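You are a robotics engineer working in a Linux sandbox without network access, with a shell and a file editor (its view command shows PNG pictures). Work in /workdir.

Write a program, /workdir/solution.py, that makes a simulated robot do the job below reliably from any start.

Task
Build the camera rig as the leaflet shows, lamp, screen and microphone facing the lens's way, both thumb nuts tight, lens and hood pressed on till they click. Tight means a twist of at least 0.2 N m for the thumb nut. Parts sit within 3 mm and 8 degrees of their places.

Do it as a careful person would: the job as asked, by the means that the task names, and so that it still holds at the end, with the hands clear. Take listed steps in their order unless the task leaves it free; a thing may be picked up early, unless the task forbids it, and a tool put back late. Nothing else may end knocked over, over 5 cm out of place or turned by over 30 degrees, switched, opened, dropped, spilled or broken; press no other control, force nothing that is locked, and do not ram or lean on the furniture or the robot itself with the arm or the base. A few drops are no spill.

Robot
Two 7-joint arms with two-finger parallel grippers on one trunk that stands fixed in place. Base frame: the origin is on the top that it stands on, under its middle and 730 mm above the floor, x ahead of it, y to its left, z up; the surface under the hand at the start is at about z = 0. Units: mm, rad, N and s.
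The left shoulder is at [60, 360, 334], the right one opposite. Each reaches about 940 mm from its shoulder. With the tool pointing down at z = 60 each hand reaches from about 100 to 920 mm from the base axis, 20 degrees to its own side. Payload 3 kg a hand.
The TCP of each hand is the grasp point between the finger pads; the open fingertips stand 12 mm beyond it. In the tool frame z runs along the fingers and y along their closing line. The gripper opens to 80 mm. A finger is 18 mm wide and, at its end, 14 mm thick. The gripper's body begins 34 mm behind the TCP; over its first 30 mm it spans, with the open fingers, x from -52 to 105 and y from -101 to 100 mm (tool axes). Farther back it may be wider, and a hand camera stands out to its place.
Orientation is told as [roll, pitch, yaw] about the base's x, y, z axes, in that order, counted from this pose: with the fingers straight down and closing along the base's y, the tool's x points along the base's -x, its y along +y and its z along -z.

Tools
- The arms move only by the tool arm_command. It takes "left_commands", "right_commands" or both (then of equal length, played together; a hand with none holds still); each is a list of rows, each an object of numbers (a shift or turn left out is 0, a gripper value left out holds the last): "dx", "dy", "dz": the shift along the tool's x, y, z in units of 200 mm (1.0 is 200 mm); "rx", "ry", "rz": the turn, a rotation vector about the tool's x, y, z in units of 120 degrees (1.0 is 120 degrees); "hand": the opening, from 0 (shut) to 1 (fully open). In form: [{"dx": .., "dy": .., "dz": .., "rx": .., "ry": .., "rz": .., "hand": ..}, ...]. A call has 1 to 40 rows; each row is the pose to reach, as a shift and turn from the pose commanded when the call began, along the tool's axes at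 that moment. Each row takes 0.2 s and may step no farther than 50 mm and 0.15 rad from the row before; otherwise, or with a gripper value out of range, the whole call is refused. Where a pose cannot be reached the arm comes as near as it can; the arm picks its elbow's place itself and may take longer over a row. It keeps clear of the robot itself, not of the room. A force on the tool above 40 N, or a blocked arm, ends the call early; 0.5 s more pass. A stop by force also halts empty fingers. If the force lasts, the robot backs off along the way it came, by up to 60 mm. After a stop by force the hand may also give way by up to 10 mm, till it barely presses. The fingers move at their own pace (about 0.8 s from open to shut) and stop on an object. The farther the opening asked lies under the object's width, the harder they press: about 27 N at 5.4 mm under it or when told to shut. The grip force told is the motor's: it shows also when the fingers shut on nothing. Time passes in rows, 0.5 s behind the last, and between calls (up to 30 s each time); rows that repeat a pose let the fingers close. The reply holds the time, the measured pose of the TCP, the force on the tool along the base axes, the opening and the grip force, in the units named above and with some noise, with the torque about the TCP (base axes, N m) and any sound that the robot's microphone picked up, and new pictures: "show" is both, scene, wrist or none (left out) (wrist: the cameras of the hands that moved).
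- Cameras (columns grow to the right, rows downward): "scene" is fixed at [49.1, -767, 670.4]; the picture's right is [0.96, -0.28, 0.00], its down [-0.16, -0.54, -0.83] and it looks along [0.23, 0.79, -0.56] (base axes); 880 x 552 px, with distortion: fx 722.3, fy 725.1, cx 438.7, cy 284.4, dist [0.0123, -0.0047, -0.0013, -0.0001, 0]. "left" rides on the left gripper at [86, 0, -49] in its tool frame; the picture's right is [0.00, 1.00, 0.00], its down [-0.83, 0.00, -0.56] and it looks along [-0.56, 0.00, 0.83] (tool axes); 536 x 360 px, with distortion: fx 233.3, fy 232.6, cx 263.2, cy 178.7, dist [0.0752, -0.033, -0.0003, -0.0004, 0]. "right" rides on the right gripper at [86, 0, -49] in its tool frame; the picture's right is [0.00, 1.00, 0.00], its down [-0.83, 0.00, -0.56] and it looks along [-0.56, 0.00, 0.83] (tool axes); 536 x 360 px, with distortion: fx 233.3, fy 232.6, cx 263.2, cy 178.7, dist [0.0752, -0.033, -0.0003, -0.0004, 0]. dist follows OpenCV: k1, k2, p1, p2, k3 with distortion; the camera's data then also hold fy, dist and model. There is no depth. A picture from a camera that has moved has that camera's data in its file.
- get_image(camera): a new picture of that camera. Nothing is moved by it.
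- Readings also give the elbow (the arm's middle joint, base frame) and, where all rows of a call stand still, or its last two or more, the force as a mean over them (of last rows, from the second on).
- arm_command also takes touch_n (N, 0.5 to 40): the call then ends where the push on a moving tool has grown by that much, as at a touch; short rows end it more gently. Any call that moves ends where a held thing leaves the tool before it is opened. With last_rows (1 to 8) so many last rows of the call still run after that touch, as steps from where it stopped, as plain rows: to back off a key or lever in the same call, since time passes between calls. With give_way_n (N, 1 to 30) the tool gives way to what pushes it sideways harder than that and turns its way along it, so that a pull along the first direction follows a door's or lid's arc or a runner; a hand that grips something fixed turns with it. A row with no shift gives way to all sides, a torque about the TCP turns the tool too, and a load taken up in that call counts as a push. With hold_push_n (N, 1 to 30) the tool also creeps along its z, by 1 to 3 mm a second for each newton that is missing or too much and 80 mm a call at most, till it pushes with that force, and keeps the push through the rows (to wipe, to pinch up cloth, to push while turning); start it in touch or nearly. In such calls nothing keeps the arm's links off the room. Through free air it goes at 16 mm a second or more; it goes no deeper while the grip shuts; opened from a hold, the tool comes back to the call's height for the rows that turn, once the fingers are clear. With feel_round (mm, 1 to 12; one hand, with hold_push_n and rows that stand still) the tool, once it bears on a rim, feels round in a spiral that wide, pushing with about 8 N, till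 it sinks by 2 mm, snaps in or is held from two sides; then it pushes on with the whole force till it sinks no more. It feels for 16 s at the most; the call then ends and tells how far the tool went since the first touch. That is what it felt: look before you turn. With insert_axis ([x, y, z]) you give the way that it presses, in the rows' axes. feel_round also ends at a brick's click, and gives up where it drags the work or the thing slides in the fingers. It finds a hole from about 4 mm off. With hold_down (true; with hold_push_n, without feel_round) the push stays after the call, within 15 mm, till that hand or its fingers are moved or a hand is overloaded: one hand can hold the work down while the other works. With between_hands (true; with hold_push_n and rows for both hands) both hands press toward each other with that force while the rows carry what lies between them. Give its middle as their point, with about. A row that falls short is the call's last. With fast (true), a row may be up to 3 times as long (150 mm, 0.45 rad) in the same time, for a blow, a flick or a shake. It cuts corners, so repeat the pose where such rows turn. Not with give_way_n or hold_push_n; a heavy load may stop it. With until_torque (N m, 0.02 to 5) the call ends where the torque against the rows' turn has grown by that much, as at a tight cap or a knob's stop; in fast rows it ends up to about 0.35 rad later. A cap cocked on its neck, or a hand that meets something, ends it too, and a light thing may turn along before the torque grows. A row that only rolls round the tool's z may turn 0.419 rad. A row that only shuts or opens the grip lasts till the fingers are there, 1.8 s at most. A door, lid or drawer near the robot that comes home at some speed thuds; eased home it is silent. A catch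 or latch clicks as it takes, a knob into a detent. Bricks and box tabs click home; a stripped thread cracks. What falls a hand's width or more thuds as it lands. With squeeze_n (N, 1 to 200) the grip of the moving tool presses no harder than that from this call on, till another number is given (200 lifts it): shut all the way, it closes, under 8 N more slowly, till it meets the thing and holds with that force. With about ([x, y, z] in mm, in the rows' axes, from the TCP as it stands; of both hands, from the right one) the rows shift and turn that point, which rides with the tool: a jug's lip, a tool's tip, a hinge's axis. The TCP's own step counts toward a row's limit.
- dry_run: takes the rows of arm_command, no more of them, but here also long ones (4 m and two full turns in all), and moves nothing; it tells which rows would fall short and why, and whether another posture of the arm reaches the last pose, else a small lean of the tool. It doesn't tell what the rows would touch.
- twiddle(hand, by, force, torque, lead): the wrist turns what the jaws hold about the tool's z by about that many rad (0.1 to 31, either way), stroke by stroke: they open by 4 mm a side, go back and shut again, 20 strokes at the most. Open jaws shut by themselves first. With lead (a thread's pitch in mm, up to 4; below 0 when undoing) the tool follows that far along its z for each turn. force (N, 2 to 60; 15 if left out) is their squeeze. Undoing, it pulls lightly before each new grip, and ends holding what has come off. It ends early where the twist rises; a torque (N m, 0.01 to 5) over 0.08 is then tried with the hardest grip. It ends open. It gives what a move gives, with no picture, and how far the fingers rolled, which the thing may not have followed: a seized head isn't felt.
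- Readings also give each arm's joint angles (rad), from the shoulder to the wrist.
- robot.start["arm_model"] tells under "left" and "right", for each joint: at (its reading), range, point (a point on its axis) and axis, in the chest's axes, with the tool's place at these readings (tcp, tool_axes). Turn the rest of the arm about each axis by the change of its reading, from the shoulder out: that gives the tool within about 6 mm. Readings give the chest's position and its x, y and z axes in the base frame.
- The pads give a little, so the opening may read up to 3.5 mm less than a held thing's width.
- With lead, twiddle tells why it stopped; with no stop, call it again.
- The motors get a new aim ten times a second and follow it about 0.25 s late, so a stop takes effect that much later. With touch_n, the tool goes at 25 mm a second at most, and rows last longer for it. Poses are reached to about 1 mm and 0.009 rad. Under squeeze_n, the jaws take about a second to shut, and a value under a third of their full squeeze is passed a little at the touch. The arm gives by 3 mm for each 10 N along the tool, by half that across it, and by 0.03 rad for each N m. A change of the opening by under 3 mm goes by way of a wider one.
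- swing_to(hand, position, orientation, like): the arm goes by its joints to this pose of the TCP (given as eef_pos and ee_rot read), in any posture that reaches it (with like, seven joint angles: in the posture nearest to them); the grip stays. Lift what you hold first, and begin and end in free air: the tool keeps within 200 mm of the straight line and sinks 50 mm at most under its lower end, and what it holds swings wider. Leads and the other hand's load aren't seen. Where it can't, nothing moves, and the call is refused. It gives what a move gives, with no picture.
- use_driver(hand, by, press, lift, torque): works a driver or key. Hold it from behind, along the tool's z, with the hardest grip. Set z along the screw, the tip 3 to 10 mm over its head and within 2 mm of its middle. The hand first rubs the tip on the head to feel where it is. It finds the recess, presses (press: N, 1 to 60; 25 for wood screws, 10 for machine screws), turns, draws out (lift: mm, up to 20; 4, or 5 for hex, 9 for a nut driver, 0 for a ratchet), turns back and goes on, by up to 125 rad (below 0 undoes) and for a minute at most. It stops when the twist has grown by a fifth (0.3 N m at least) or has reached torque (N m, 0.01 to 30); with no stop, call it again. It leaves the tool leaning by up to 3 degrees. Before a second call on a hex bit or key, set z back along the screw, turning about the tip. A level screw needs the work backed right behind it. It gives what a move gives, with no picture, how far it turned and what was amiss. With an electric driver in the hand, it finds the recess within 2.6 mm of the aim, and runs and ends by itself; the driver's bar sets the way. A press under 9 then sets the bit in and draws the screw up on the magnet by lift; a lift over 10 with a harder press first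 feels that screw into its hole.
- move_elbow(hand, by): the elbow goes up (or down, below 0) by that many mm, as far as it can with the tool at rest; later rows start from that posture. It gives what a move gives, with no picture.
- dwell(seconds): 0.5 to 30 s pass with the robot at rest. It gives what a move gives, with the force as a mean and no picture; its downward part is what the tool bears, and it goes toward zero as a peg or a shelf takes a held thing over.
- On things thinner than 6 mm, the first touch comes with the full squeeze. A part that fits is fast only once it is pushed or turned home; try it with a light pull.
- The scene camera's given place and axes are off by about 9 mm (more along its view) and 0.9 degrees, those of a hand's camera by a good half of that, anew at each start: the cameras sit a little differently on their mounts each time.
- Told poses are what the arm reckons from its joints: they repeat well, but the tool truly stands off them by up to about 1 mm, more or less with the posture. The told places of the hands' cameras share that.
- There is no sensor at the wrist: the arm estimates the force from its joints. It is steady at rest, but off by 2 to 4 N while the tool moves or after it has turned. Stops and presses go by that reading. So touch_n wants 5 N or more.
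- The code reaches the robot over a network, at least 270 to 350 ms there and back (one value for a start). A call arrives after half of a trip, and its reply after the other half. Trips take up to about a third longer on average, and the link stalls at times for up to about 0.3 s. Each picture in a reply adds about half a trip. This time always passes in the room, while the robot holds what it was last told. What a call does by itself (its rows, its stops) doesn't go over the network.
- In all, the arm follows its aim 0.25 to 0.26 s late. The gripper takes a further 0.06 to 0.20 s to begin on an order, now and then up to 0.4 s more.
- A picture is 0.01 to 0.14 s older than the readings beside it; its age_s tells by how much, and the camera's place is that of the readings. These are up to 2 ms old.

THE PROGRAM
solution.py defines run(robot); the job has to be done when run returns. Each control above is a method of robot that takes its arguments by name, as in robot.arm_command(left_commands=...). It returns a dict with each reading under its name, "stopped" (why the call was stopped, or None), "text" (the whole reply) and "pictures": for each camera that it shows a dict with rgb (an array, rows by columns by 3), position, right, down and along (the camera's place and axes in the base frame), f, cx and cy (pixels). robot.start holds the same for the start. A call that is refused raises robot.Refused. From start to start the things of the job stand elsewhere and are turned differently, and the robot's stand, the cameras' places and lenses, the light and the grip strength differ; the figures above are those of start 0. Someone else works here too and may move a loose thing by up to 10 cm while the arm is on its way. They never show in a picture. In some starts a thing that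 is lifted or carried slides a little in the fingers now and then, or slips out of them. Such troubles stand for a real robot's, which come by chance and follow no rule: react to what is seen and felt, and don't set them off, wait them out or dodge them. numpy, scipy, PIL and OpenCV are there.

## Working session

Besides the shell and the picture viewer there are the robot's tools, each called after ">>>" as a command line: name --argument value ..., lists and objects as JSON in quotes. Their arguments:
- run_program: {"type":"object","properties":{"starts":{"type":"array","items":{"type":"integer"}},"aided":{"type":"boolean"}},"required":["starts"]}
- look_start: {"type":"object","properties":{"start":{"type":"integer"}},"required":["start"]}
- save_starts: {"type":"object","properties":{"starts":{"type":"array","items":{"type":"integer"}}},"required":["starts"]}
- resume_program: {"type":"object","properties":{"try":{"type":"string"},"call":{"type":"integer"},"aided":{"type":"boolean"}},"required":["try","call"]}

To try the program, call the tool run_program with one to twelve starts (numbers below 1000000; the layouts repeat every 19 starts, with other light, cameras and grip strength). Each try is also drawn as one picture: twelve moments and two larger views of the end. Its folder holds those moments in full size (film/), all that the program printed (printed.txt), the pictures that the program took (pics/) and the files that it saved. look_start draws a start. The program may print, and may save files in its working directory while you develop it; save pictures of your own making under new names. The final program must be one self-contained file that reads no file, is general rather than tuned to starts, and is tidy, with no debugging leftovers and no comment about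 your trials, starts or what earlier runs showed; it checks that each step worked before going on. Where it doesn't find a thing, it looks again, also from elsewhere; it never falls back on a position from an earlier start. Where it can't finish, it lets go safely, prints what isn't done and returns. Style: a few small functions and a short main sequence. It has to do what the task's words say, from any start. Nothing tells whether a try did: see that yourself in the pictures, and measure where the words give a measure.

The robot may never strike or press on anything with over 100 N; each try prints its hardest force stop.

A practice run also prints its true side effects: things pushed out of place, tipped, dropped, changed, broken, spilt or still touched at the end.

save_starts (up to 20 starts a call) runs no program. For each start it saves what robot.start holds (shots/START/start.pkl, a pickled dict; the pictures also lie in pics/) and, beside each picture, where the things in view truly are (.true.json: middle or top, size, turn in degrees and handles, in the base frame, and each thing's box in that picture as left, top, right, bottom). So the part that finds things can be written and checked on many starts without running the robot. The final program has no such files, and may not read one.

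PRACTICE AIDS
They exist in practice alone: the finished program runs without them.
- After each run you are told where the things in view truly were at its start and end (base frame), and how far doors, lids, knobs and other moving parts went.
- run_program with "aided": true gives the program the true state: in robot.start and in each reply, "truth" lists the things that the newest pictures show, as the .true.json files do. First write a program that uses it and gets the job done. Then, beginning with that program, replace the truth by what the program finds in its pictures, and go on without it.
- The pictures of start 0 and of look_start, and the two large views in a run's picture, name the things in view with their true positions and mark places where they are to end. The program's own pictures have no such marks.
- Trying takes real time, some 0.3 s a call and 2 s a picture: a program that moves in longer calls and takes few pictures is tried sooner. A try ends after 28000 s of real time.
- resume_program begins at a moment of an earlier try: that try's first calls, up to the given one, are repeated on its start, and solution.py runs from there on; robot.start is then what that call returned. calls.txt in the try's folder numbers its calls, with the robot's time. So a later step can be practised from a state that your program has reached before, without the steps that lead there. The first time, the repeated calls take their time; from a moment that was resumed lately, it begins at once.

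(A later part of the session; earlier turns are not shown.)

```bash
cd /workdir/dev; cat l_steps.py harness.py simplan.py cl.sh
```

```text
from k_hands import *
# ---------------------------------------------------------------- making room for a step


def loose_parts(bench, but=None):
    """The parts that stand on the table by themselves and may be set aside."""
    return [thing for thing in bench.things if thing.name in PINCHES and thing.name not in ('baseplate', *HOLDERS) and thing.parent is None and thing is not but]


def clear_way(bench, part, step=None, depth=0):
    """Moves one thing that keeps the part from being picked up or put on."""
    others, options = loose_parts(bench, part), holds(part)
    ends = [note_blockers(picks_of(bench, part, options, others), others)]
    if step:
        ends.append(note_blockers(places_for(bench, part, step, options, others), others))
    if step and not ends[1]:
        return tow_rig(bench, step)
    if not all(ends) or depth > 2:
        raise Stuck(f'no hand gets at the {part.name} or its place')
    stops = step and best_pair(*ends) or [cheapest(end) for end in ends]
    blockers = [thing for stop in stops for thing in stop.blockers]
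    nearest = min(others, key=lambda thing: min(np.linalg.norm(thing.centre - stop.pose[:3, 3]) for stop in stops))
    set_aside(bench, min(blockers, key=lambda thing: -thing.centre[2], default=nearest), depth=depth + 1)


def move_to(bench, part, targets, depth=0):
    """Carries a part to the first of the targets (sets of poses on the table) that it can be carried to."""
    options = holds(part)
    picks = picks_of(bench, part, options)
    if not picks:
        clear_way(bench, part, depth=depth)
        return move_to(bench, part, targets, depth)
    options = list({stop.hold: None for stop in sorted(picks, key=lambda stop: stop.cost)})[:12]
    for poses in targets:
        pair = best_pair(picks, stops_at(bench, part, poses, options, 14, 24))
        if pair:
            pick(bench, part, pair[0])
            return put_down(bench, pair[0].arm, [pair[1].part_pose[None]])
    raise Stuck(f'there is no room for the {part.name}')


def set_aside(bench, part, places=(), depth=0):
    """Moves a part to a free spot; with places, turned so that it can be carried from there to one of them."""
    def targets():
        options = list({stop.hold: None for stop in sorted(places, key=lambda stop: stop.cost)})[:6]
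        for spot in free_spots(bench, part):
            onward = places and best_pair(stops_at(bench, part, spot @ SPINS[::2], options, 14, 24), places)
            if onward or not places:
                yield onward[0].part_pose @ symmetries(part.name) if onward else spot @ SPINS[::3]

    log('##### set aside', part.name, len(places))  # dev
    move_to(bench, part, targets(), depth)


def arrange(bench, step):
    """Moves things till a part for the step can be carried to its seat in one go. Returns that part and where to pick it."""
    for _ in range(8):
        parts = [part for part in bench.named(step.name) if part.parent is None]
        options = holds(parts[0])
        places = {part: places_for(bench, part, step, options) for part in parts}
        picks = {part: picks_of(bench, part, options) for part in parts}
        pairs = {part: best_pair(picks[part], places[part]) for part in parts}
        part = min(parts, key=lambda part: sum(stop.cost for stop in pairs[part]) if pairs[part] else 1e3 - bool(picks[part]))
        if pairs[part]:
            return part, pairs[part][0]
        if picks[part] and places[part] and part.name not in HOLDERS:
            set_aside(bench, part, places[part])
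        else:
            clear_way(bench, part, step)
    raise Stuck(f'the way of the {step.name} stays blocked')


def imagined(bench, base_pose):
    """A copy of the bench to think with, the rig at another pose."""
    trial, twins = copy.copy(bench), {thing: copy.copy(thing) for thing in bench.things}
    trial.things = list(twins.values())
    for twin in trial.things:
        twin.parent = twins.get(twin.parent, twin.parent)
    trial.named('baseplate')[0].local = base_pose
    return trial


def built_in_thought(trial, steps):
    """Gives each step with the loose parts for it; then one of them counts as fitted."""
    for step in steps:
        parts = [part for part in trial.named(step.name) if part.parent is None]
        yield step, parts
        parts[0].parent, parts[0].local, parts[0].shape = trial.named(step.host)[0], step.seat, SHAPES[step.name]


def rescue_parts(bench):
    """Sets aside the parts that no hand could get at once the rig has grown beside them."""
    base = bench.named('baseplate')[0]
    trial, shut_in = imagined(bench, base.pose), {}
    for _, parts in built_in_thought(trial, STEPS):
        for part in parts:
            if part.name not in HOLDERS and np.linalg.norm(part.centre - base.centre) < 220 and not picks_of(trial, part, holds(part), loose_parts(trial)):
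                shut_in[bench.things[trial.things.index(part)]] = True
    log('##### shut in', [part.name for part in shut_in])  # dev
    for part in shut_in:
        set_aside(bench, part)


# ---------------------------------------------------------------- towing the rig, which is too heavy to carry

POST = np.array([55, 38, 0])


def trail(pose, bearing, length):
    """Poses of the baseplate as its post is drawn along a bearing and its far corner drags behind."""
    post, yaw, poses = apply(pose, POST), heading(pose), []
    for _ in range(0, length + 1, 5):
        poses.append(shift(*post[:2]) @ turn(Z, yaw) @ shift(*-POST))
        post = post + 5 * turn(Z, bearing)[:3, 0]
        yaw += np.degrees(5 / 160 * np.sin(np.radians(bearing - yaw) - np.arctan2(POST[1], POST[0])))
    return np.array(poses)


def tow_routes(bench, step):
    """Trails that end where the step and the later ones have room, with the loose parts in their way; the easiest first."""
    base, loose, routes = bench.named('baseplate')[0], loose_parts(bench), []
    fixed = bench.obstacles(bench.arms[0], loose + bench.rig())
    body = np.vstack([carried(cover(thing.shape)[::3], inv(base.pose) @ thing.pose) for thing in bench.rig()] + [balls(span(-100, 100, 7), (-60, 60), 8, 1)])
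    body, front = body[body[:, 2] > 7], balls(span(-40, 40, 20), span(-170, -70, 20), (50, 110), 5)
    for aside, length in itertools.product(span(-75, 75, 15), (40, 70, 100, 130, 160)):
        poses = trail(base.pose, heading(base.pose) + 35 + aside, length)
        rooms = fixed.hand_room(poses[::2], body)
        trunks = [np.linalg.norm(poses[-1, :2, 3] - arm.chain.points[0][:2]) for arm in bench.arms]
        if (rooms > np.minimum(rooms[0] - 2, 6)).all() and min(trunks) > 260:
            swept = cKDTree(apply(poses[::2], body[:, :3]).reshape(-1, 3))
            blockers = [part for part in loose if swept.query(part.points()[::5], distance_upper_bound=14)[0].min() < 14]
            routes.append((len(blockers) + length / 100 + abs(aside) / 150 - fixed.hand_room(poses[-1:], front)[0] / 8, poses, blockers))
    for _, poses, blockers in sorted(routes, key=lambda route: route[0])[:20]:
        trial = imagined(bench, poses[-1])
        if all(places_for(trial, parts[0], later, holds(parts[0]), loose_parts(trial))
               for later, parts in built_in_thought(trial, STEPS[STEPS.index(step):]) if later is step or later.name in TIGHT_SPOTS):
            yield poses, blockers


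def tow_stop(bench, poses):
    """The best stop at the post from which the arm can follow the whole trail."""
    base = bench.named('baseplate')[0]
    for stop in sorted(stops_at(bench, base, poses[:1], holds(base, TILTS[3:-3]), 14, 0, lifted=False), key=lambda stop: stop.cost):
        arm, obstacles = stop.arm, bench.obstacles(stop.arm, bench.rig(), parked=True)
        q, ok = arm.chain.solve(poses @ stop.hold.pose, np.tile(stop.postures[0], (len(poses), 1)))
        if ok.all() and arm.chain.slack(q).min() > 0.15 and obstacles.arm_room(arm.chain, q, hand_balls(stop.opening)).min() > 0:
            return stop


def tow(bench, stop, poses):
    """Draws the rig along by its post, pulling up so that the table bears less of it."""
    arm, base = stop.arm, bench.named('baseplate')[0]
    log('===== tow', arm.side, poses[0, :2, 3], heading(poses[0]), poses[-1, :2, 3], heading(poses[-1]))  # dev
    arm.set_opening(stop.opening)
    enter(bench, stop, False)
    arm.reach(arm.way_back[0])
    gauge_rig(bench, [bench.look(arm)])
    way = base.pose @ inv(poses[0]) @ poses @ stop.hold.pose
    arm.reach(moved(way[0], 0.6 * stop.empty[0]), way[0], step=5, touch_n=9)
    arm.set_opening(0)
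    arm.move(*moved(way, 6 * Z), step=5)
    arm.move(moved(arm.aim, (way[0, 2, 3] - arm.aim[2, 3]) * Z))
    end = arm.pose @ inv(stop.hold.pose)
    base.local = shift(*end[:2, 3]) @ turn(Z, heading(end))
    arm.set_opening(stop.opening + 10)
    leave(arm, stop.empty @ (way[0, :3, :3] @ arm.aim[:3, :3].T))
    gauge_rig(bench, [bench.look(arm)] + look_round(bench, base.centre, 220), 12)


def tow_rig(bench, step):
    """Clears a route and tows the rig to where it has room for the step."""
    for poses, blockers in tow_routes(bench, step):
        stop = tow_stop(bench, poses)
        if stop:
            log('##### tow route', [part.name for part in blockers])  # dev
            bench.kept_free = poses
            for part in blockers:
                set_aside(bench, part)
            bench.kept_free = poses[:0]
            return tow(bench, stop, poses)
    raise Stuck(f'the rig has no room for the {step.name}')
"""dev only: logging robot proxy, checkpoints"""
import sys; sys.path.insert(0,'/workdir/dev')
import os
os.environ.setdefault('OMP_NUM_THREADS','1'); os.environ.setdefault('OPENBLAS_NUM_THREADS','1')
import pickle,time,resource,numpy as np,cv2
cv2.setNumThreads(1)
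np.set_printoptions(precision=2,suppress=True,linewidth=200)
class Proxy:
    def __init__(s,robot,n=0): s._r=robot; s.n=n; s.start=robot.start; s.Refused=robot.Refused; s.clock=0; s.log=LOG[0]=open('calls.log','a',buffering=1)
    def __getstate__(s): return dict(n=s.n)
    def __setstate__(s,d): s.__dict__.update(d)
    def __getattr__(s,k):
        if k.startswith('_'): raise AttributeError(k)
        f=getattr(s._r,k)
        def call(**a):
            s.n+=1
            short={q:(len(v) if q.endswith('commands') else np.round(v,2).tolist() if isinstance(v,(list,float)) else v) for q,v in a.items() if q not in('like','orientation')}
            try: r=f(**a)
            except Exception as e:
                s.log.write(f'{s.n} {k} {short} REFUSED {e}\n'); raise
            side=a.get('hand') or ('left' if 'left_commands' in a else 'right')
            if 'clock' in r:
                s.clock=r['clock']
                extra={q:v for q,v in r.items() if not q.startswith(('left','right','chest')) and q not in('clock','text','pictures','truth','stopped')}
                s.log.write(f"{s.n} t{r['clock']:.0f} {k} {short} -> {np.array(r[side+'_eef_pos'])} F{np.array(r[side+'_force'])} M{np.array(r[side+'_wrist_torque'])} o{r[side+'_opening']} g{r[side+'_gripper_force']} {r['stopped'] or ''} {extra or ''}\n")
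                open('texts.log','a').write(f"--- {s.n}\n{r['text']}\n")
            else: s.log.write(f'{s.n} {k} {short}\n')
            return r
        return call
def save(bench,tag=''):
    for a in bench.arms: a.reply={k:v for k,v in a.reply.items() if k!='pictures'}
    pickle.dump(bench,open(f'ck_{bench.robot.n:04d}{tag}.pkl','wb'))
def load(path,robot=None):
    bench=pickle.load(open(path,'rb'))
    if robot is not None:
        bench.robot=Proxy(robot,bench.robot.n)
        for a in bench.arms: a.robot=bench.robot
    return bench
def mem(): return resource.getrusage(resource.RUSAGE_SELF).ru_maxrss//1024

LOG=[None]
def log(*a):
    if LOG[0] is not None: LOG[0].write('      # '+' '.join(f'{x:.2f}' if isinstance(x,float) else str(x) for x in a)+'\n')
def snapshot(bench,arm,picture,hidden):
    os.makedirs('views',exist_ok=True); T=bench.things
    things=[(t.name,len(t.shape.solids),t.local,None if t.parent is None else T.index(t.parent) if t.parent in T else t.parent.side) for t in T]
    pickle.dump(dict(side=arm.side,pic={k:v for k,v in picture.items() if k!='rgb'},png=cv2.imencode('.png',picture['rgb'])[1],pose=arm.pose,opening=arm.opening,hidden=hidden,
        mount=arm.mount.local,things=things,poses={a.side:a.pose for a in bench.arms}),open(f'views/{bench.robot.n:04d}.pkl','wb'))

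RESUME=[None]
def begin(bench,to_do):
    robot=bench.robot
    if robot.start['clock']>0:
        path=min(RESUME,key=lambda p:abs(max(a.reply['clock'] for a in load(p).arms)-robot.start['clock']))
        bench=load(path,robot); bench.kept_free=np.zeros((0,4,4))
        from f_parts import SHAPES
        for t in bench.things:
            if t.name in ('thumb nut','release plate'): t.shape=SHAPES[t.name]
        from i_bench import IN_HOLDER
        for t in bench.things:
            if t.name in IN_HOLDER and len(t.shape.solids)==2: t.shape=IN_HOLDER[t.name]
        return bench,to_do[getattr(bench,'done',0):]
    bench.robot=Proxy(robot)
    for a in bench.arms: a.robot=bench.robot
    return bench,to_do
"""offline: plan all steps on the saved layouts, teleporting the parts"""
from harness import *
from devlib import *
import l_steps
from l_steps import *
def offline(s):
    b=load(f'/tmp/bench{s}.pkl')
    b.kept_free=np.zeros((0,4,4))
    for a in b.arms: a.shunned=[]
    for t in b.things:
        if t.name in SHAPES: t.shape=IN_HOLDER.get(t.name,SHAPES[t.name])
    if s==14: b.named('microphone')[0].local=[T for n,T in truth_start(s) if n=='microphone'][0]
    L=b.things[0].pose
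    if len(b.named('leaflet'))<2: b.things.append(Thing('leaflet',LEAFLET,moved(L,[-22,-665,0])))
    b.parked={a:a.spheres() for a in b.arms}
    return b
def tag(stop): return f'{stop.arm.side[0]}w{stop.hold.width:.0f}t{np.degrees(np.arcsin(stop.hold.pose[2,0])):.0f}'
out=[]
def pick(b,part,stop): stop.arm.held=part; out.append(f'[{part.name}:{tag(stop)}')
def put_down(b,arm,targets): arm.held.local=targets[0][0]; out.append(f'->{arm.held.local[:2,3].round()}]')
def tow(b,stop,poses):
    b.named('baseplate')[0].local=poses[-1]; out.append(f'[TOW {tag(stop)} {5*len(poses)-5}mm -> {poses[-1,:2,3].round()} {heading(poses[-1]):.0f}]')
l_steps.pick,l_steps.put_down,l_steps.tow=pick,put_down,tow
def play(s,upto=99):
    b=offline(s); base=b.named('baseplate')[0]; out.clear(); t0=time.time()
    try: rescue_parts(b)
    except Trouble as e: out.append(f'**ROOM {e}**')
    out.append(f'({time.time()-t0:.0f}s)')
    for step in STEPS[:upto]:
        try:
            part,stop=arrange(b,step)
            if stop.cost>1.6: out.append(f'{step.name[:7]}:{tag(stop)}/{stop.cost:.1f}')
        except Trouble as e: out.append(f'**{step.name}: {e}**'); part=[p for p in b.named(step.name) if p.parent is None][0]
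        if step.name=='thumb nut':
            ob=b.obstacles(b.arms[0],[part]); h=[h for h in holds(part) if h.pose[2,2]<-.998][0]; r=clearance(ob,step.goal(b)@SPINS@h.pose,42).min()
            if r<3: out.append(f'nut spin room {r:.0f}')
        if part.name in HOLDERS: b.things.append(Thing('holder',Shape(HOLDERS[part.name]),part.pose))
        part.parent,part.local,part.shape=b.named(step.host)[0],step.seat,SHAPES[part.name]
    print(s,base.pose[:2,3].round(),round(heading(base.pose)),f'{time.time()-t0:.0f}s',' '.join(out),flush=True)
    return b
if __name__=='__main__':
    for s in map(int,sys.argv[1:]): play(s)
#!/bin/bash
grep -E "^ +#|passed its limit|left the tool|REFUSED|thud|blocked|short" "$1/calls.log" | grep -vE "${3:-NOTHING}" | sed -E "s/arm_command //; s/'(left|right)_commands'/rows/; s/ M\[[^]]*\]//; s/\(the readings are from after the stop\)//; s/; the commanded pose [^{]*//; s/the force on the tool changed by as much as was asked/TOUCH/; s/stopped in //; s/\((left|right) hand\)//; s/ +/ /g; s/\[ /[/g; s/'//g; s/^ # //; s/-0\. /0 /g; s/\. / /g; s/-0\.\]/0]/g; s/\.\]/]/g; s/ +/ /g" | cut -c1-${2:-200}
```

```bash
cd /workdir/dev; cat e_vision.py
```

```text
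from b_shapes import *
from d_motion import *
# ---------------------------------------------------------------- fitting shapes to pictures

ROUND = ('side grip', 'thumb nut', 'lens', 'hood', 'windscreen')
LYING_FREE = np.array([20, 20, 0, 0, 0, 20.0])
MOSTLY_HUE = np.eye(3) - 0.2


class Thing:
    """A shape at a pose; with a parent (a thing or an arm) it rides on that."""

    def __init__(self, name, shape, local, parent=None):
        self.name, self.shape, self.local, self.parent = name, shape, local, parent

    @property
    def pose(self):
        return self.local if self.parent is None else self.parent.pose @ self.local

    def lineage(self):
        return [self] + (self.parent.lineage() if isinstance(self.parent, Thing) else [])

    @property
    def centre(self):
        return apply(self.pose, self.shape.centre)

    def points(self):
        return apply(self.pose, self.shape.points)

    def cast(self, origin, rays):
        t, colour, normal = self.shape.cast(apply(inv(self.pose), origin), rays @ self.pose[:3, :3])
        return t, colour, normal @ self.pose[:3, :3].T


class View:
    """A picture of a hand camera, with its colours scaled so that the table is 1."""

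    def __init__(self, picture, arm, hidden=np.zeros((0, 4))):
        self.mount, self.tool, self.opening, self.local = arm.mount, arm.pose, arm.opening, np.eye(4)
        self.focal, self.middle = np.array([picture['f'], picture['fy']]), np.array([picture['cx'], picture['cy']])
        self.k1, self.k2, self.p1, self.p2 = picture['dist'][:4]
        rgb = picture['rgb'].astype(np.float32)
        self.size = np.array(rgb.shape[1::-1])
        self.mask = self.outline_mask(hidden)
        self.image = rgb / table_colour(rgb, self.mask)
        tone = tones(cv2.GaussianBlur(self.image, (0, 0), 0.7))
        slant, calm = edge_slant(tone)
        self.tones, self.slant, self.bare = (a.astype(np.float16) for a in (tone, slant, calm * likeness(tone, tones(COLOURS[0]))))
        self.plain = (calm > 0.4) & (tone[..., 0] > -1.1) & (np.hypot(tone[..., 1], tone[..., 2]) < 0.14)

    @property
    def camera(self):
        return self.tool @ self.mount.local @ self.local

    def pixels(self, c):
        """Pixels of points given in the camera's frame."""
        depth = np.maximum(c[..., 2], 5)
        x, y = np.clip(c[..., 0] / depth, -1.3, 1.3), np.clip(c[..., 1] / depth, -1.0, 1.0)
        r = x * x + y * y
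        gain = 1 + r * (self.k1 + self.k2 * r) + 2 * (self.p1 * y + self.p2 * x)
        return np.stack([x * gain + self.p2 * r, y * gain + self.p1 * r], -1) * self.focal + self.middle

    def project(self, points):
        return self.pixels(apply(inv(self.camera), points))

    def rays(self, pixels):
        """Rays (camera's frame, depth 1) through pixels."""
        rays = np.c_[(pixels - self.middle) / self.focal, np.ones(len(pixels))]
        for _ in range(5):
            rays[:, :2] += (pixels - self.pixels(100 * rays)) / self.focal
        return rays

    def outline_mask(self, hidden):
        """Which pixels are free of the fingers and of the hidden spheres."""
        mask = np.ones(self.size[::-1], np.uint8)
        for points in finger_hulls(self.opening):
            cv2.fillConvexPoly(mask, cv2.convexHull(self.pixels(apply(inv(self.mount.local), points)).astype(np.int32)), 0)
        for centre, radius in zip(apply(inv(self.camera), hidden[:, :3]), hidden[:, 3]):
            rim = centre + radius * unit(grid(*[(-1, -0.4, 0.4, 1)] * 3))
            if rim[:, 2].min() > 5:
                cv2.fillConvexPoly(mask, cv2.convexHull(self.pixels(rim).astype(np.int32)), 0)
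        mask[:3], mask[-3:], mask[:, :3], mask[:, -3:] = 0, 0, 0, 0
        return mask > 0

    def may_show(self, thing):
        return self.mask[self.index(self.project(apply(thing.pose, thing.shape.points[::23])))].any()

    def index(self, pixels):
        u = np.clip(np.rint(pixels).astype(int), 0, self.size - 1)
        return u[..., 1], u[..., 0]

    def sample(self, pixels):
        u = pixels.astype(np.float32)
        return cv2.remap(self.image, u[..., 0], u[..., 1], cv2.INTER_LINEAR, borderMode=cv2.BORDER_REPLICATE)


def finger_hulls(opening):
    pad = grid((-10, 10), (-1, 15.5), (-7, 13))
    shank = np.vstack([grid((-10, 10), (8, 18), (-5,)), grid((-11.5, 11.5), (15, 27.5), (-30,))])
    root = grid((-12, 12), (0, 28), (-27, -40))
    return [(p + [0, opening / 2, 0]) * [1, side, 1] for p in (pad, shank, root) for side in (1, -1)]


def table_colour(rgb, mask):
    """The usual colour of the smooth, grey, bright part of a picture."""
    soft = cv2.GaussianBlur(rgb, (0, 0), 2)
    grey = soft.mean(2)
    rough = cv2.dilate(grey, np.ones((9, 9))) - cv2.erode(grey, np.ones((9, 9)))
    plain = mask & (rough < 0.08 * grey) & (np.ptp(soft, axis=2) < 0.3 * grey)
    plain = plain if plain.sum() > 500 else mask
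    return np.median(soft[plain & (grey >= np.percentile(grey[plain], 35))], 0)


def tones(rgb):
    """Brightness and two hues on a log scale."""
    return np.log(np.maximum(rgb, 0) + 0.05) @ np.array([[1 / 3, 1, 0], [1 / 3, -1, -1], [1 / 3, 0, 1]], np.float32)


def likeness(seen, expected):
    """From 0 to 1, how well tones agree; light and gloss may pale or deepen a hue."""
    size = np.hypot(expected[..., 1], expected[..., 2]) + 1e-6
    d = seen - expected
    along = (d[..., 1] * expected[..., 1] + d[..., 2] * expected[..., 2]) / size
    across = np.maximum(d[..., 1] ** 2 + d[..., 2] ** 2 - along ** 2, 0)
    return np.exp(-0.5 * ((d[..., 0] / 0.4) ** 2 + (along / (0.055 + 0.42 * size)) ** 2 + across / (0.055 + 0.15 * size) ** 2))


def edge_slant(image):
    """For each pixel the doubled angle of the edges near it, as long as they are clear, and how calm it is there."""
    gx, gy = (ndimage.gaussian_filter(image, (0.9, 0.9, 0), order=order) for order in ((0, 1, 0), (1, 0, 0)))
    xx, xy, yy = (cv2.GaussianBlur((a * b).sum(2), (0, 0), 1.0) for a, b in ((gx, gx), (gx, gy), (gy, gy)))
    total = xx + yy + 0.035 ** 2
    return np.stack([yy - xx, -2 * xy], -1) / total[..., None], 0.035 ** 2 / total


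def trace(things, origin, rays):
    """Distance (in ray lengths), colour and normal of what the rays meet first; the table if nothing else."""
    t = np.where(rays[:, 2] < -1e-6, (origin[2] + 1) / np.maximum(-rays[:, 2], 1e-6), 1e3)
    colour, normal, ways = np.zeros(len(rays), int), np.tile(Z, (len(rays), 1)), unit(rays)
    for thing in things:
        near = np.flatnonzero(np.linalg.norm(np.cross(ways, thing.centre - origin), axis=1) < thing.shape.radius + 1)
        if len(near):
            hit = thing.cast(origin, rays[near])
            first = hit[0] < t[near]
            for old, new in zip((t, colour, normal), hit):
                old[near[first]] = new[first]
    return t, colour, normal


def shaded(colour, normal):
    return COLOURS[colour] * (0.54 + 0.46 * np.maximum(normal[..., 2:], -0.5))


def facing_edges(edges, eye):
    """Where a shape's edges appear from eye (both in its frame), their tangents, whether they face it, and whether as an outline."""
    core, tangent, a, b, radius, side = np.split(edges, (3, 6, 9, 12, 13), 1)
    sight = unit(eye - core)
    towards = (a * sight).sum(-1), (b * sight).sum(-1)
    across, middle = unit(np.cross(tangent, sight)), unit(a + b)
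    across *= np.where(side != 0, side, np.sign((across * middle).sum(-1, keepdims=True)))
    square = np.cross(tangent, np.cross(eye - core, tangent))
    lean = np.minimum(radius / np.linalg.norm(square, axis=-1, keepdims=True), 1)
    across = lean * unit(square) + np.sqrt(1 - lean ** 2) * across
    outline = (np.minimum(*towards) < 0.05) | (side[:, 0] != 0)
    shown = ((np.maximum(*towards) > 0) | (side[:, 0] != 0)) & (np.abs((tangent * sight).sum(-1)) < 0.97)
    return core + radius * np.where(outline[..., None], across, middle), tangent, shown, outline


class Match:
    """Where a picture shows the edges of a thing, looked for within reach pixels of where its pose puts them."""

    def __init__(self, view, thing, scene, reach, most=400):
        self.view, self.thing = view, thing
        eye = view.camera[:3, 3]
        points, tangent, shown, outline = facing_edges(thing.shape.edges, apply(inv(thing.pose), eye))
        world, tangent = apply(thing.pose, points), tangent @ thing.pose[:3, :3].T
        keep = np.flatnonzero(shown & view.mask[view.index(view.project(world))])
        keep = keep[np.unique(np.linspace(0, len(keep) - 1, min(most, len(keep))).astype(int))]
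        rays = world[keep] - eye
        distance = np.linalg.norm(rays, axis=1)
        pixel, soft = distance / view.focal[0], (thing.shape.edges[keep, 12] * (thing.shape.edges[keep, 13] == 0))
        aside = unit(np.cross(tangent[keep], rays))
        t, colour, normal = trace(scene, eye, np.vstack([rays + aside * (np.sign(k) * 0.45 * soft + k * pixel)[:, None] for k in (0, 0.9, -0.9, 2.4, -2.4)]))
        t, colour, look = t.reshape(5, -1), colour.reshape(5, -1), shaded(colour, normal).reshape(5, -1, 3)
        distinct = (colour[1] != colour[2]) | (np.linalg.norm(np.subtract(*normal.reshape(5, -1, 3)[1:3]), axis=1) > 0.5)
        good = distinct & ((1 - t[0]) * distance < 1 + 3 * soft) & ((1 - t[1:3].min(0)) * distance < 12)
        self.blur = np.hypot(0.5, (0.12 + np.where(outline[keep], 0.05, 0.4) * soft) / pixel)[good]
        self.index = keep[good]
        self.points, self.step, self.unsure = points[self.index], (look[1] - look[2])[good], np.isin(colour[1:3, good], UNSURE).any(0)
        narrow = (colour[1:3] != colour[3:]).any(0)[good]
        self.expected = np.clip(np.linalg.norm(self.step, axis=1) / 0.3, 0.3, 1) * np.where(narrow, 0.2, 1)
        self.pixels = view.project(world[self.index])
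        along = unit(view.project(world[self.index] + 0.2 * tangent[self.index]) - self.pixels)
        self.normals = along[:, ::-1] * [-1, 1]
        self.normals *= np.sign(((view.project((world[keep] + 0.2 * aside)[good]) - self.pixels) * self.normals).sum(1))[:, None]
        self.offsets, self.weights = self.search(along, reach) if good.any() else np.zeros((2, 0))
        self.targets = (self.pixels * self.normals).sum(1) + self.offsets

    def search(self, along, reach):
        s = np.arange(-2 * int(reach) - 6, 2 * int(reach) + 7) / 2
        line = self.pixels[:, None] + s[:, None] * self.normals[:, None]
        profile = sum(self.view.sample(line + k * along[:, None]) for k in (-1, 0, 1)) / 3
        slope = 2 * ndimage.gaussian_filter1d(profile, 1.3, axis=1, order=1)
        strength = np.linalg.norm(slope, axis=2)
        agree = (unit(slope @ MOSTLY_HUE) * unit(self.step @ MOSTLY_HUE)[:, None]).sum(2)
        sure = (~self.unsure * np.clip(np.linalg.norm(self.step, axis=1) / 0.12, 0, 1))[:, None]
        clarity = strength ** 2 / (strength ** 2 + 0.04 ** 2) * (1 - sure * (1 - np.clip(agree + 0.2, 0, 1)))
        peak = (strength >= np.roll(strength, 1, 1)) & (strength > np.roll(strength, -1, 1)) & (np.abs(s) <= reach)
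        k = (peak * clarity * strength ** 0.3 * np.exp(-(s / reach) ** 2)).argmax(1).clip(1, len(s) - 2)
        n, self.peaks = np.arange(len(k)), peak * clarity * (self.expected * 0.5 / self.blur)[:, None]
        before, at, after = strength[n, k - 1], strength[n, k], strength[n, k + 1]
        fine = np.clip((before - after) / np.minimum(2 * (before - 2 * at + after), -1e-9), -0.5, 0.5)
        return s[k] + fine / 2, clarity[n, k] * peak[n, k] * self.expected

    def linear(self):
        """The points, how far (pixels) each is from its edge, and the change of that for a shift of the point."""
        camera, world = self.view.camera, apply(self.thing.pose, self.points)
        c = apply(inv(camera), world)
        level = (self.view.pixels(c + np.vstack([0 * X, 0.01 * np.eye(3)])[:, None]) * self.normals).sum(2)
        return world, self.targets - level[0], (level[1:] - level[0]).T / 0.01 @ camera[:3, :3].T

    def support(self):
        """How much of the expected edge is there, and how much is expected."""
        return (self.weights * np.exp(-0.5 * (self.linear()[1] / (0.5 + self.blur)) ** 2)).sum(), self.expected.sum()

    def agreement(self, pivot, steps, width):
        """For each of many small steps about a pivot, how much edge lies within about width pixels of the points."""
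        world, _, gradient = self.linear()
        bump = np.exp(-0.5 * (np.arange(-8 * width, 8 * width + 1) / (2 * width)) ** 2)
        field = np.minimum(ndimage.convolve1d(self.peaks, bump, axis=1, mode='constant'), self.peaks.max(1, keepdims=True))
        at = np.rint(2 * twist_rows(world, gradient, pivot) @ steps.T).astype(int) + field.shape[1] // 2
        return np.take_along_axis(field, at.clip(0, field.shape[1] - 1), 1).sum(0)


def twist_rows(world, gradient, pivot):
    R = pivot[:3, :3]
    return np.c_[gradient @ R, np.radians(np.cross(world - pivot[:3, 3], gradient) @ R)]


class Leeway:
    """How far (mm and degrees, about a pivot in its own frame) a thing, camera mount or view may stray from an anchor."""

    def __init__(self, item, spread, pivot=np.eye(4), anchor=None):
        self.item, self.spread, self.pivot = item, np.array(spread) + 1e-6, pivot
        self.anchor = item.local if anchor is None else anchor

    def strayed(self):
        return gap(self.anchor @ self.pivot, self.item.local @ self.pivot)

    def step(self, v):
        self.item.local = self.item.local @ self.pivot @ nudge(v) @ inv(self.pivot)


def on_table(thing, spread=LYING_FREE):
    spins = thing.name in ROUND and abs(thing.pose[2, 2]) > 0.99
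    return Leeway(thing, np.multiply(spread, [1, 1, 1, 1, 1, not spins]), inv(thing.pose) @ frame(thing.centre))


def adjust(matches, leeways, scale, rounds=3):
    """Uses the leeways to make the matched edges fall into place. Returns the spreads that remain."""
    column = {leeway.item: 6 * i for i, leeway in enumerate(leeways)}
    spread = np.concatenate([leeway.spread for leeway in leeways])
    for _ in range(rounds):
        H, b = np.diag(spread ** -2.0), -np.concatenate([leeway.strayed() for leeway in leeways]) / spread ** 2
        for match in matches:
            world, miss, gradient = match.linear()
            weight = match.weights / (1 + miss ** 2 / (scale ** 2 + match.blur ** 2)) ** 2 / match.blur ** 2 / (1 + match.weights.sum() / 25)
            things, cameras = ([k for k in keys if k in column] for keys in (match.thing.lineage(), (match.view.mount, match.view)))
            J = np.hstack([twist_rows(world, gradient, k.pose @ leeways[column[k] // 6].pivot) for k in things]
                          + [-twist_rows(world, gradient, match.view.camera) for _ in cameras])
            at = np.concatenate([column[k] + np.arange(6) for k in things + cameras])
            H[np.ix_(at, at)] += J.T @ (J * weight[:, None])
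            b[at] += J.T @ (miss * weight)
        covariance = np.linalg.inv(H)
        for leeway, step in zip(leeways, (covariance @ b).reshape(-1, 6)):
            leeway.step(step)
    return np.sqrt(np.diag(covariance)).reshape(-1, 6)


def matches_of(things, views, others, reach, most):
    scene = things + [other for other in others if other not in things]
    matches = [Match(view, thing, scene, reach, most) for thing in things for view in views if view.may_show(thing)]
    return [match for match in matches if len(match.index)]


def hunt(leeway, things, views, others, spread, reach=26):
    """Tries steps of about spread all round, and takes the one that puts most edges of the things onto edges of the views."""
    matches, best = matches_of(things, views, others, reach, 250), np.zeros(6)
    for share, width in ((1, 2), (0.25, 1)) if matches else ():
        steps = best + share * np.array(spread) * RNG.normal(size=(2500, 6)) * span(0, 1, 1 / 2499)[:, None] ** 0.2
        score = sum(match.agreement(leeway.item.pose @ leeway.pivot, steps, width) for match in matches)
        best = steps[np.argmax(score * (1 - 0.012 * ((steps / (np.array(spread) + 1e-6)) ** 2).sum(1)))]
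    leeway.step(best)


def fit(leeways, views, others, reaches=(5, 3, 2), most=400):
    """Draws things onto their edges in the views. Returns for each the share of its edges that is then borne out."""
    things = [leeway.item for leeway in leeways if isinstance(leeway.item, Thing)]
    for reach in reaches:
        matches = matches_of(things, views, others, reach, most)
        adjust(matches, leeways, 0.4 * reach)
    sums = np.array([sum((np.array(m.support()) for m in matches if m.thing is thing), np.zeros(2)) for thing in things])
    return sums[:, 0] / (sums[:, 1] + 5)
```

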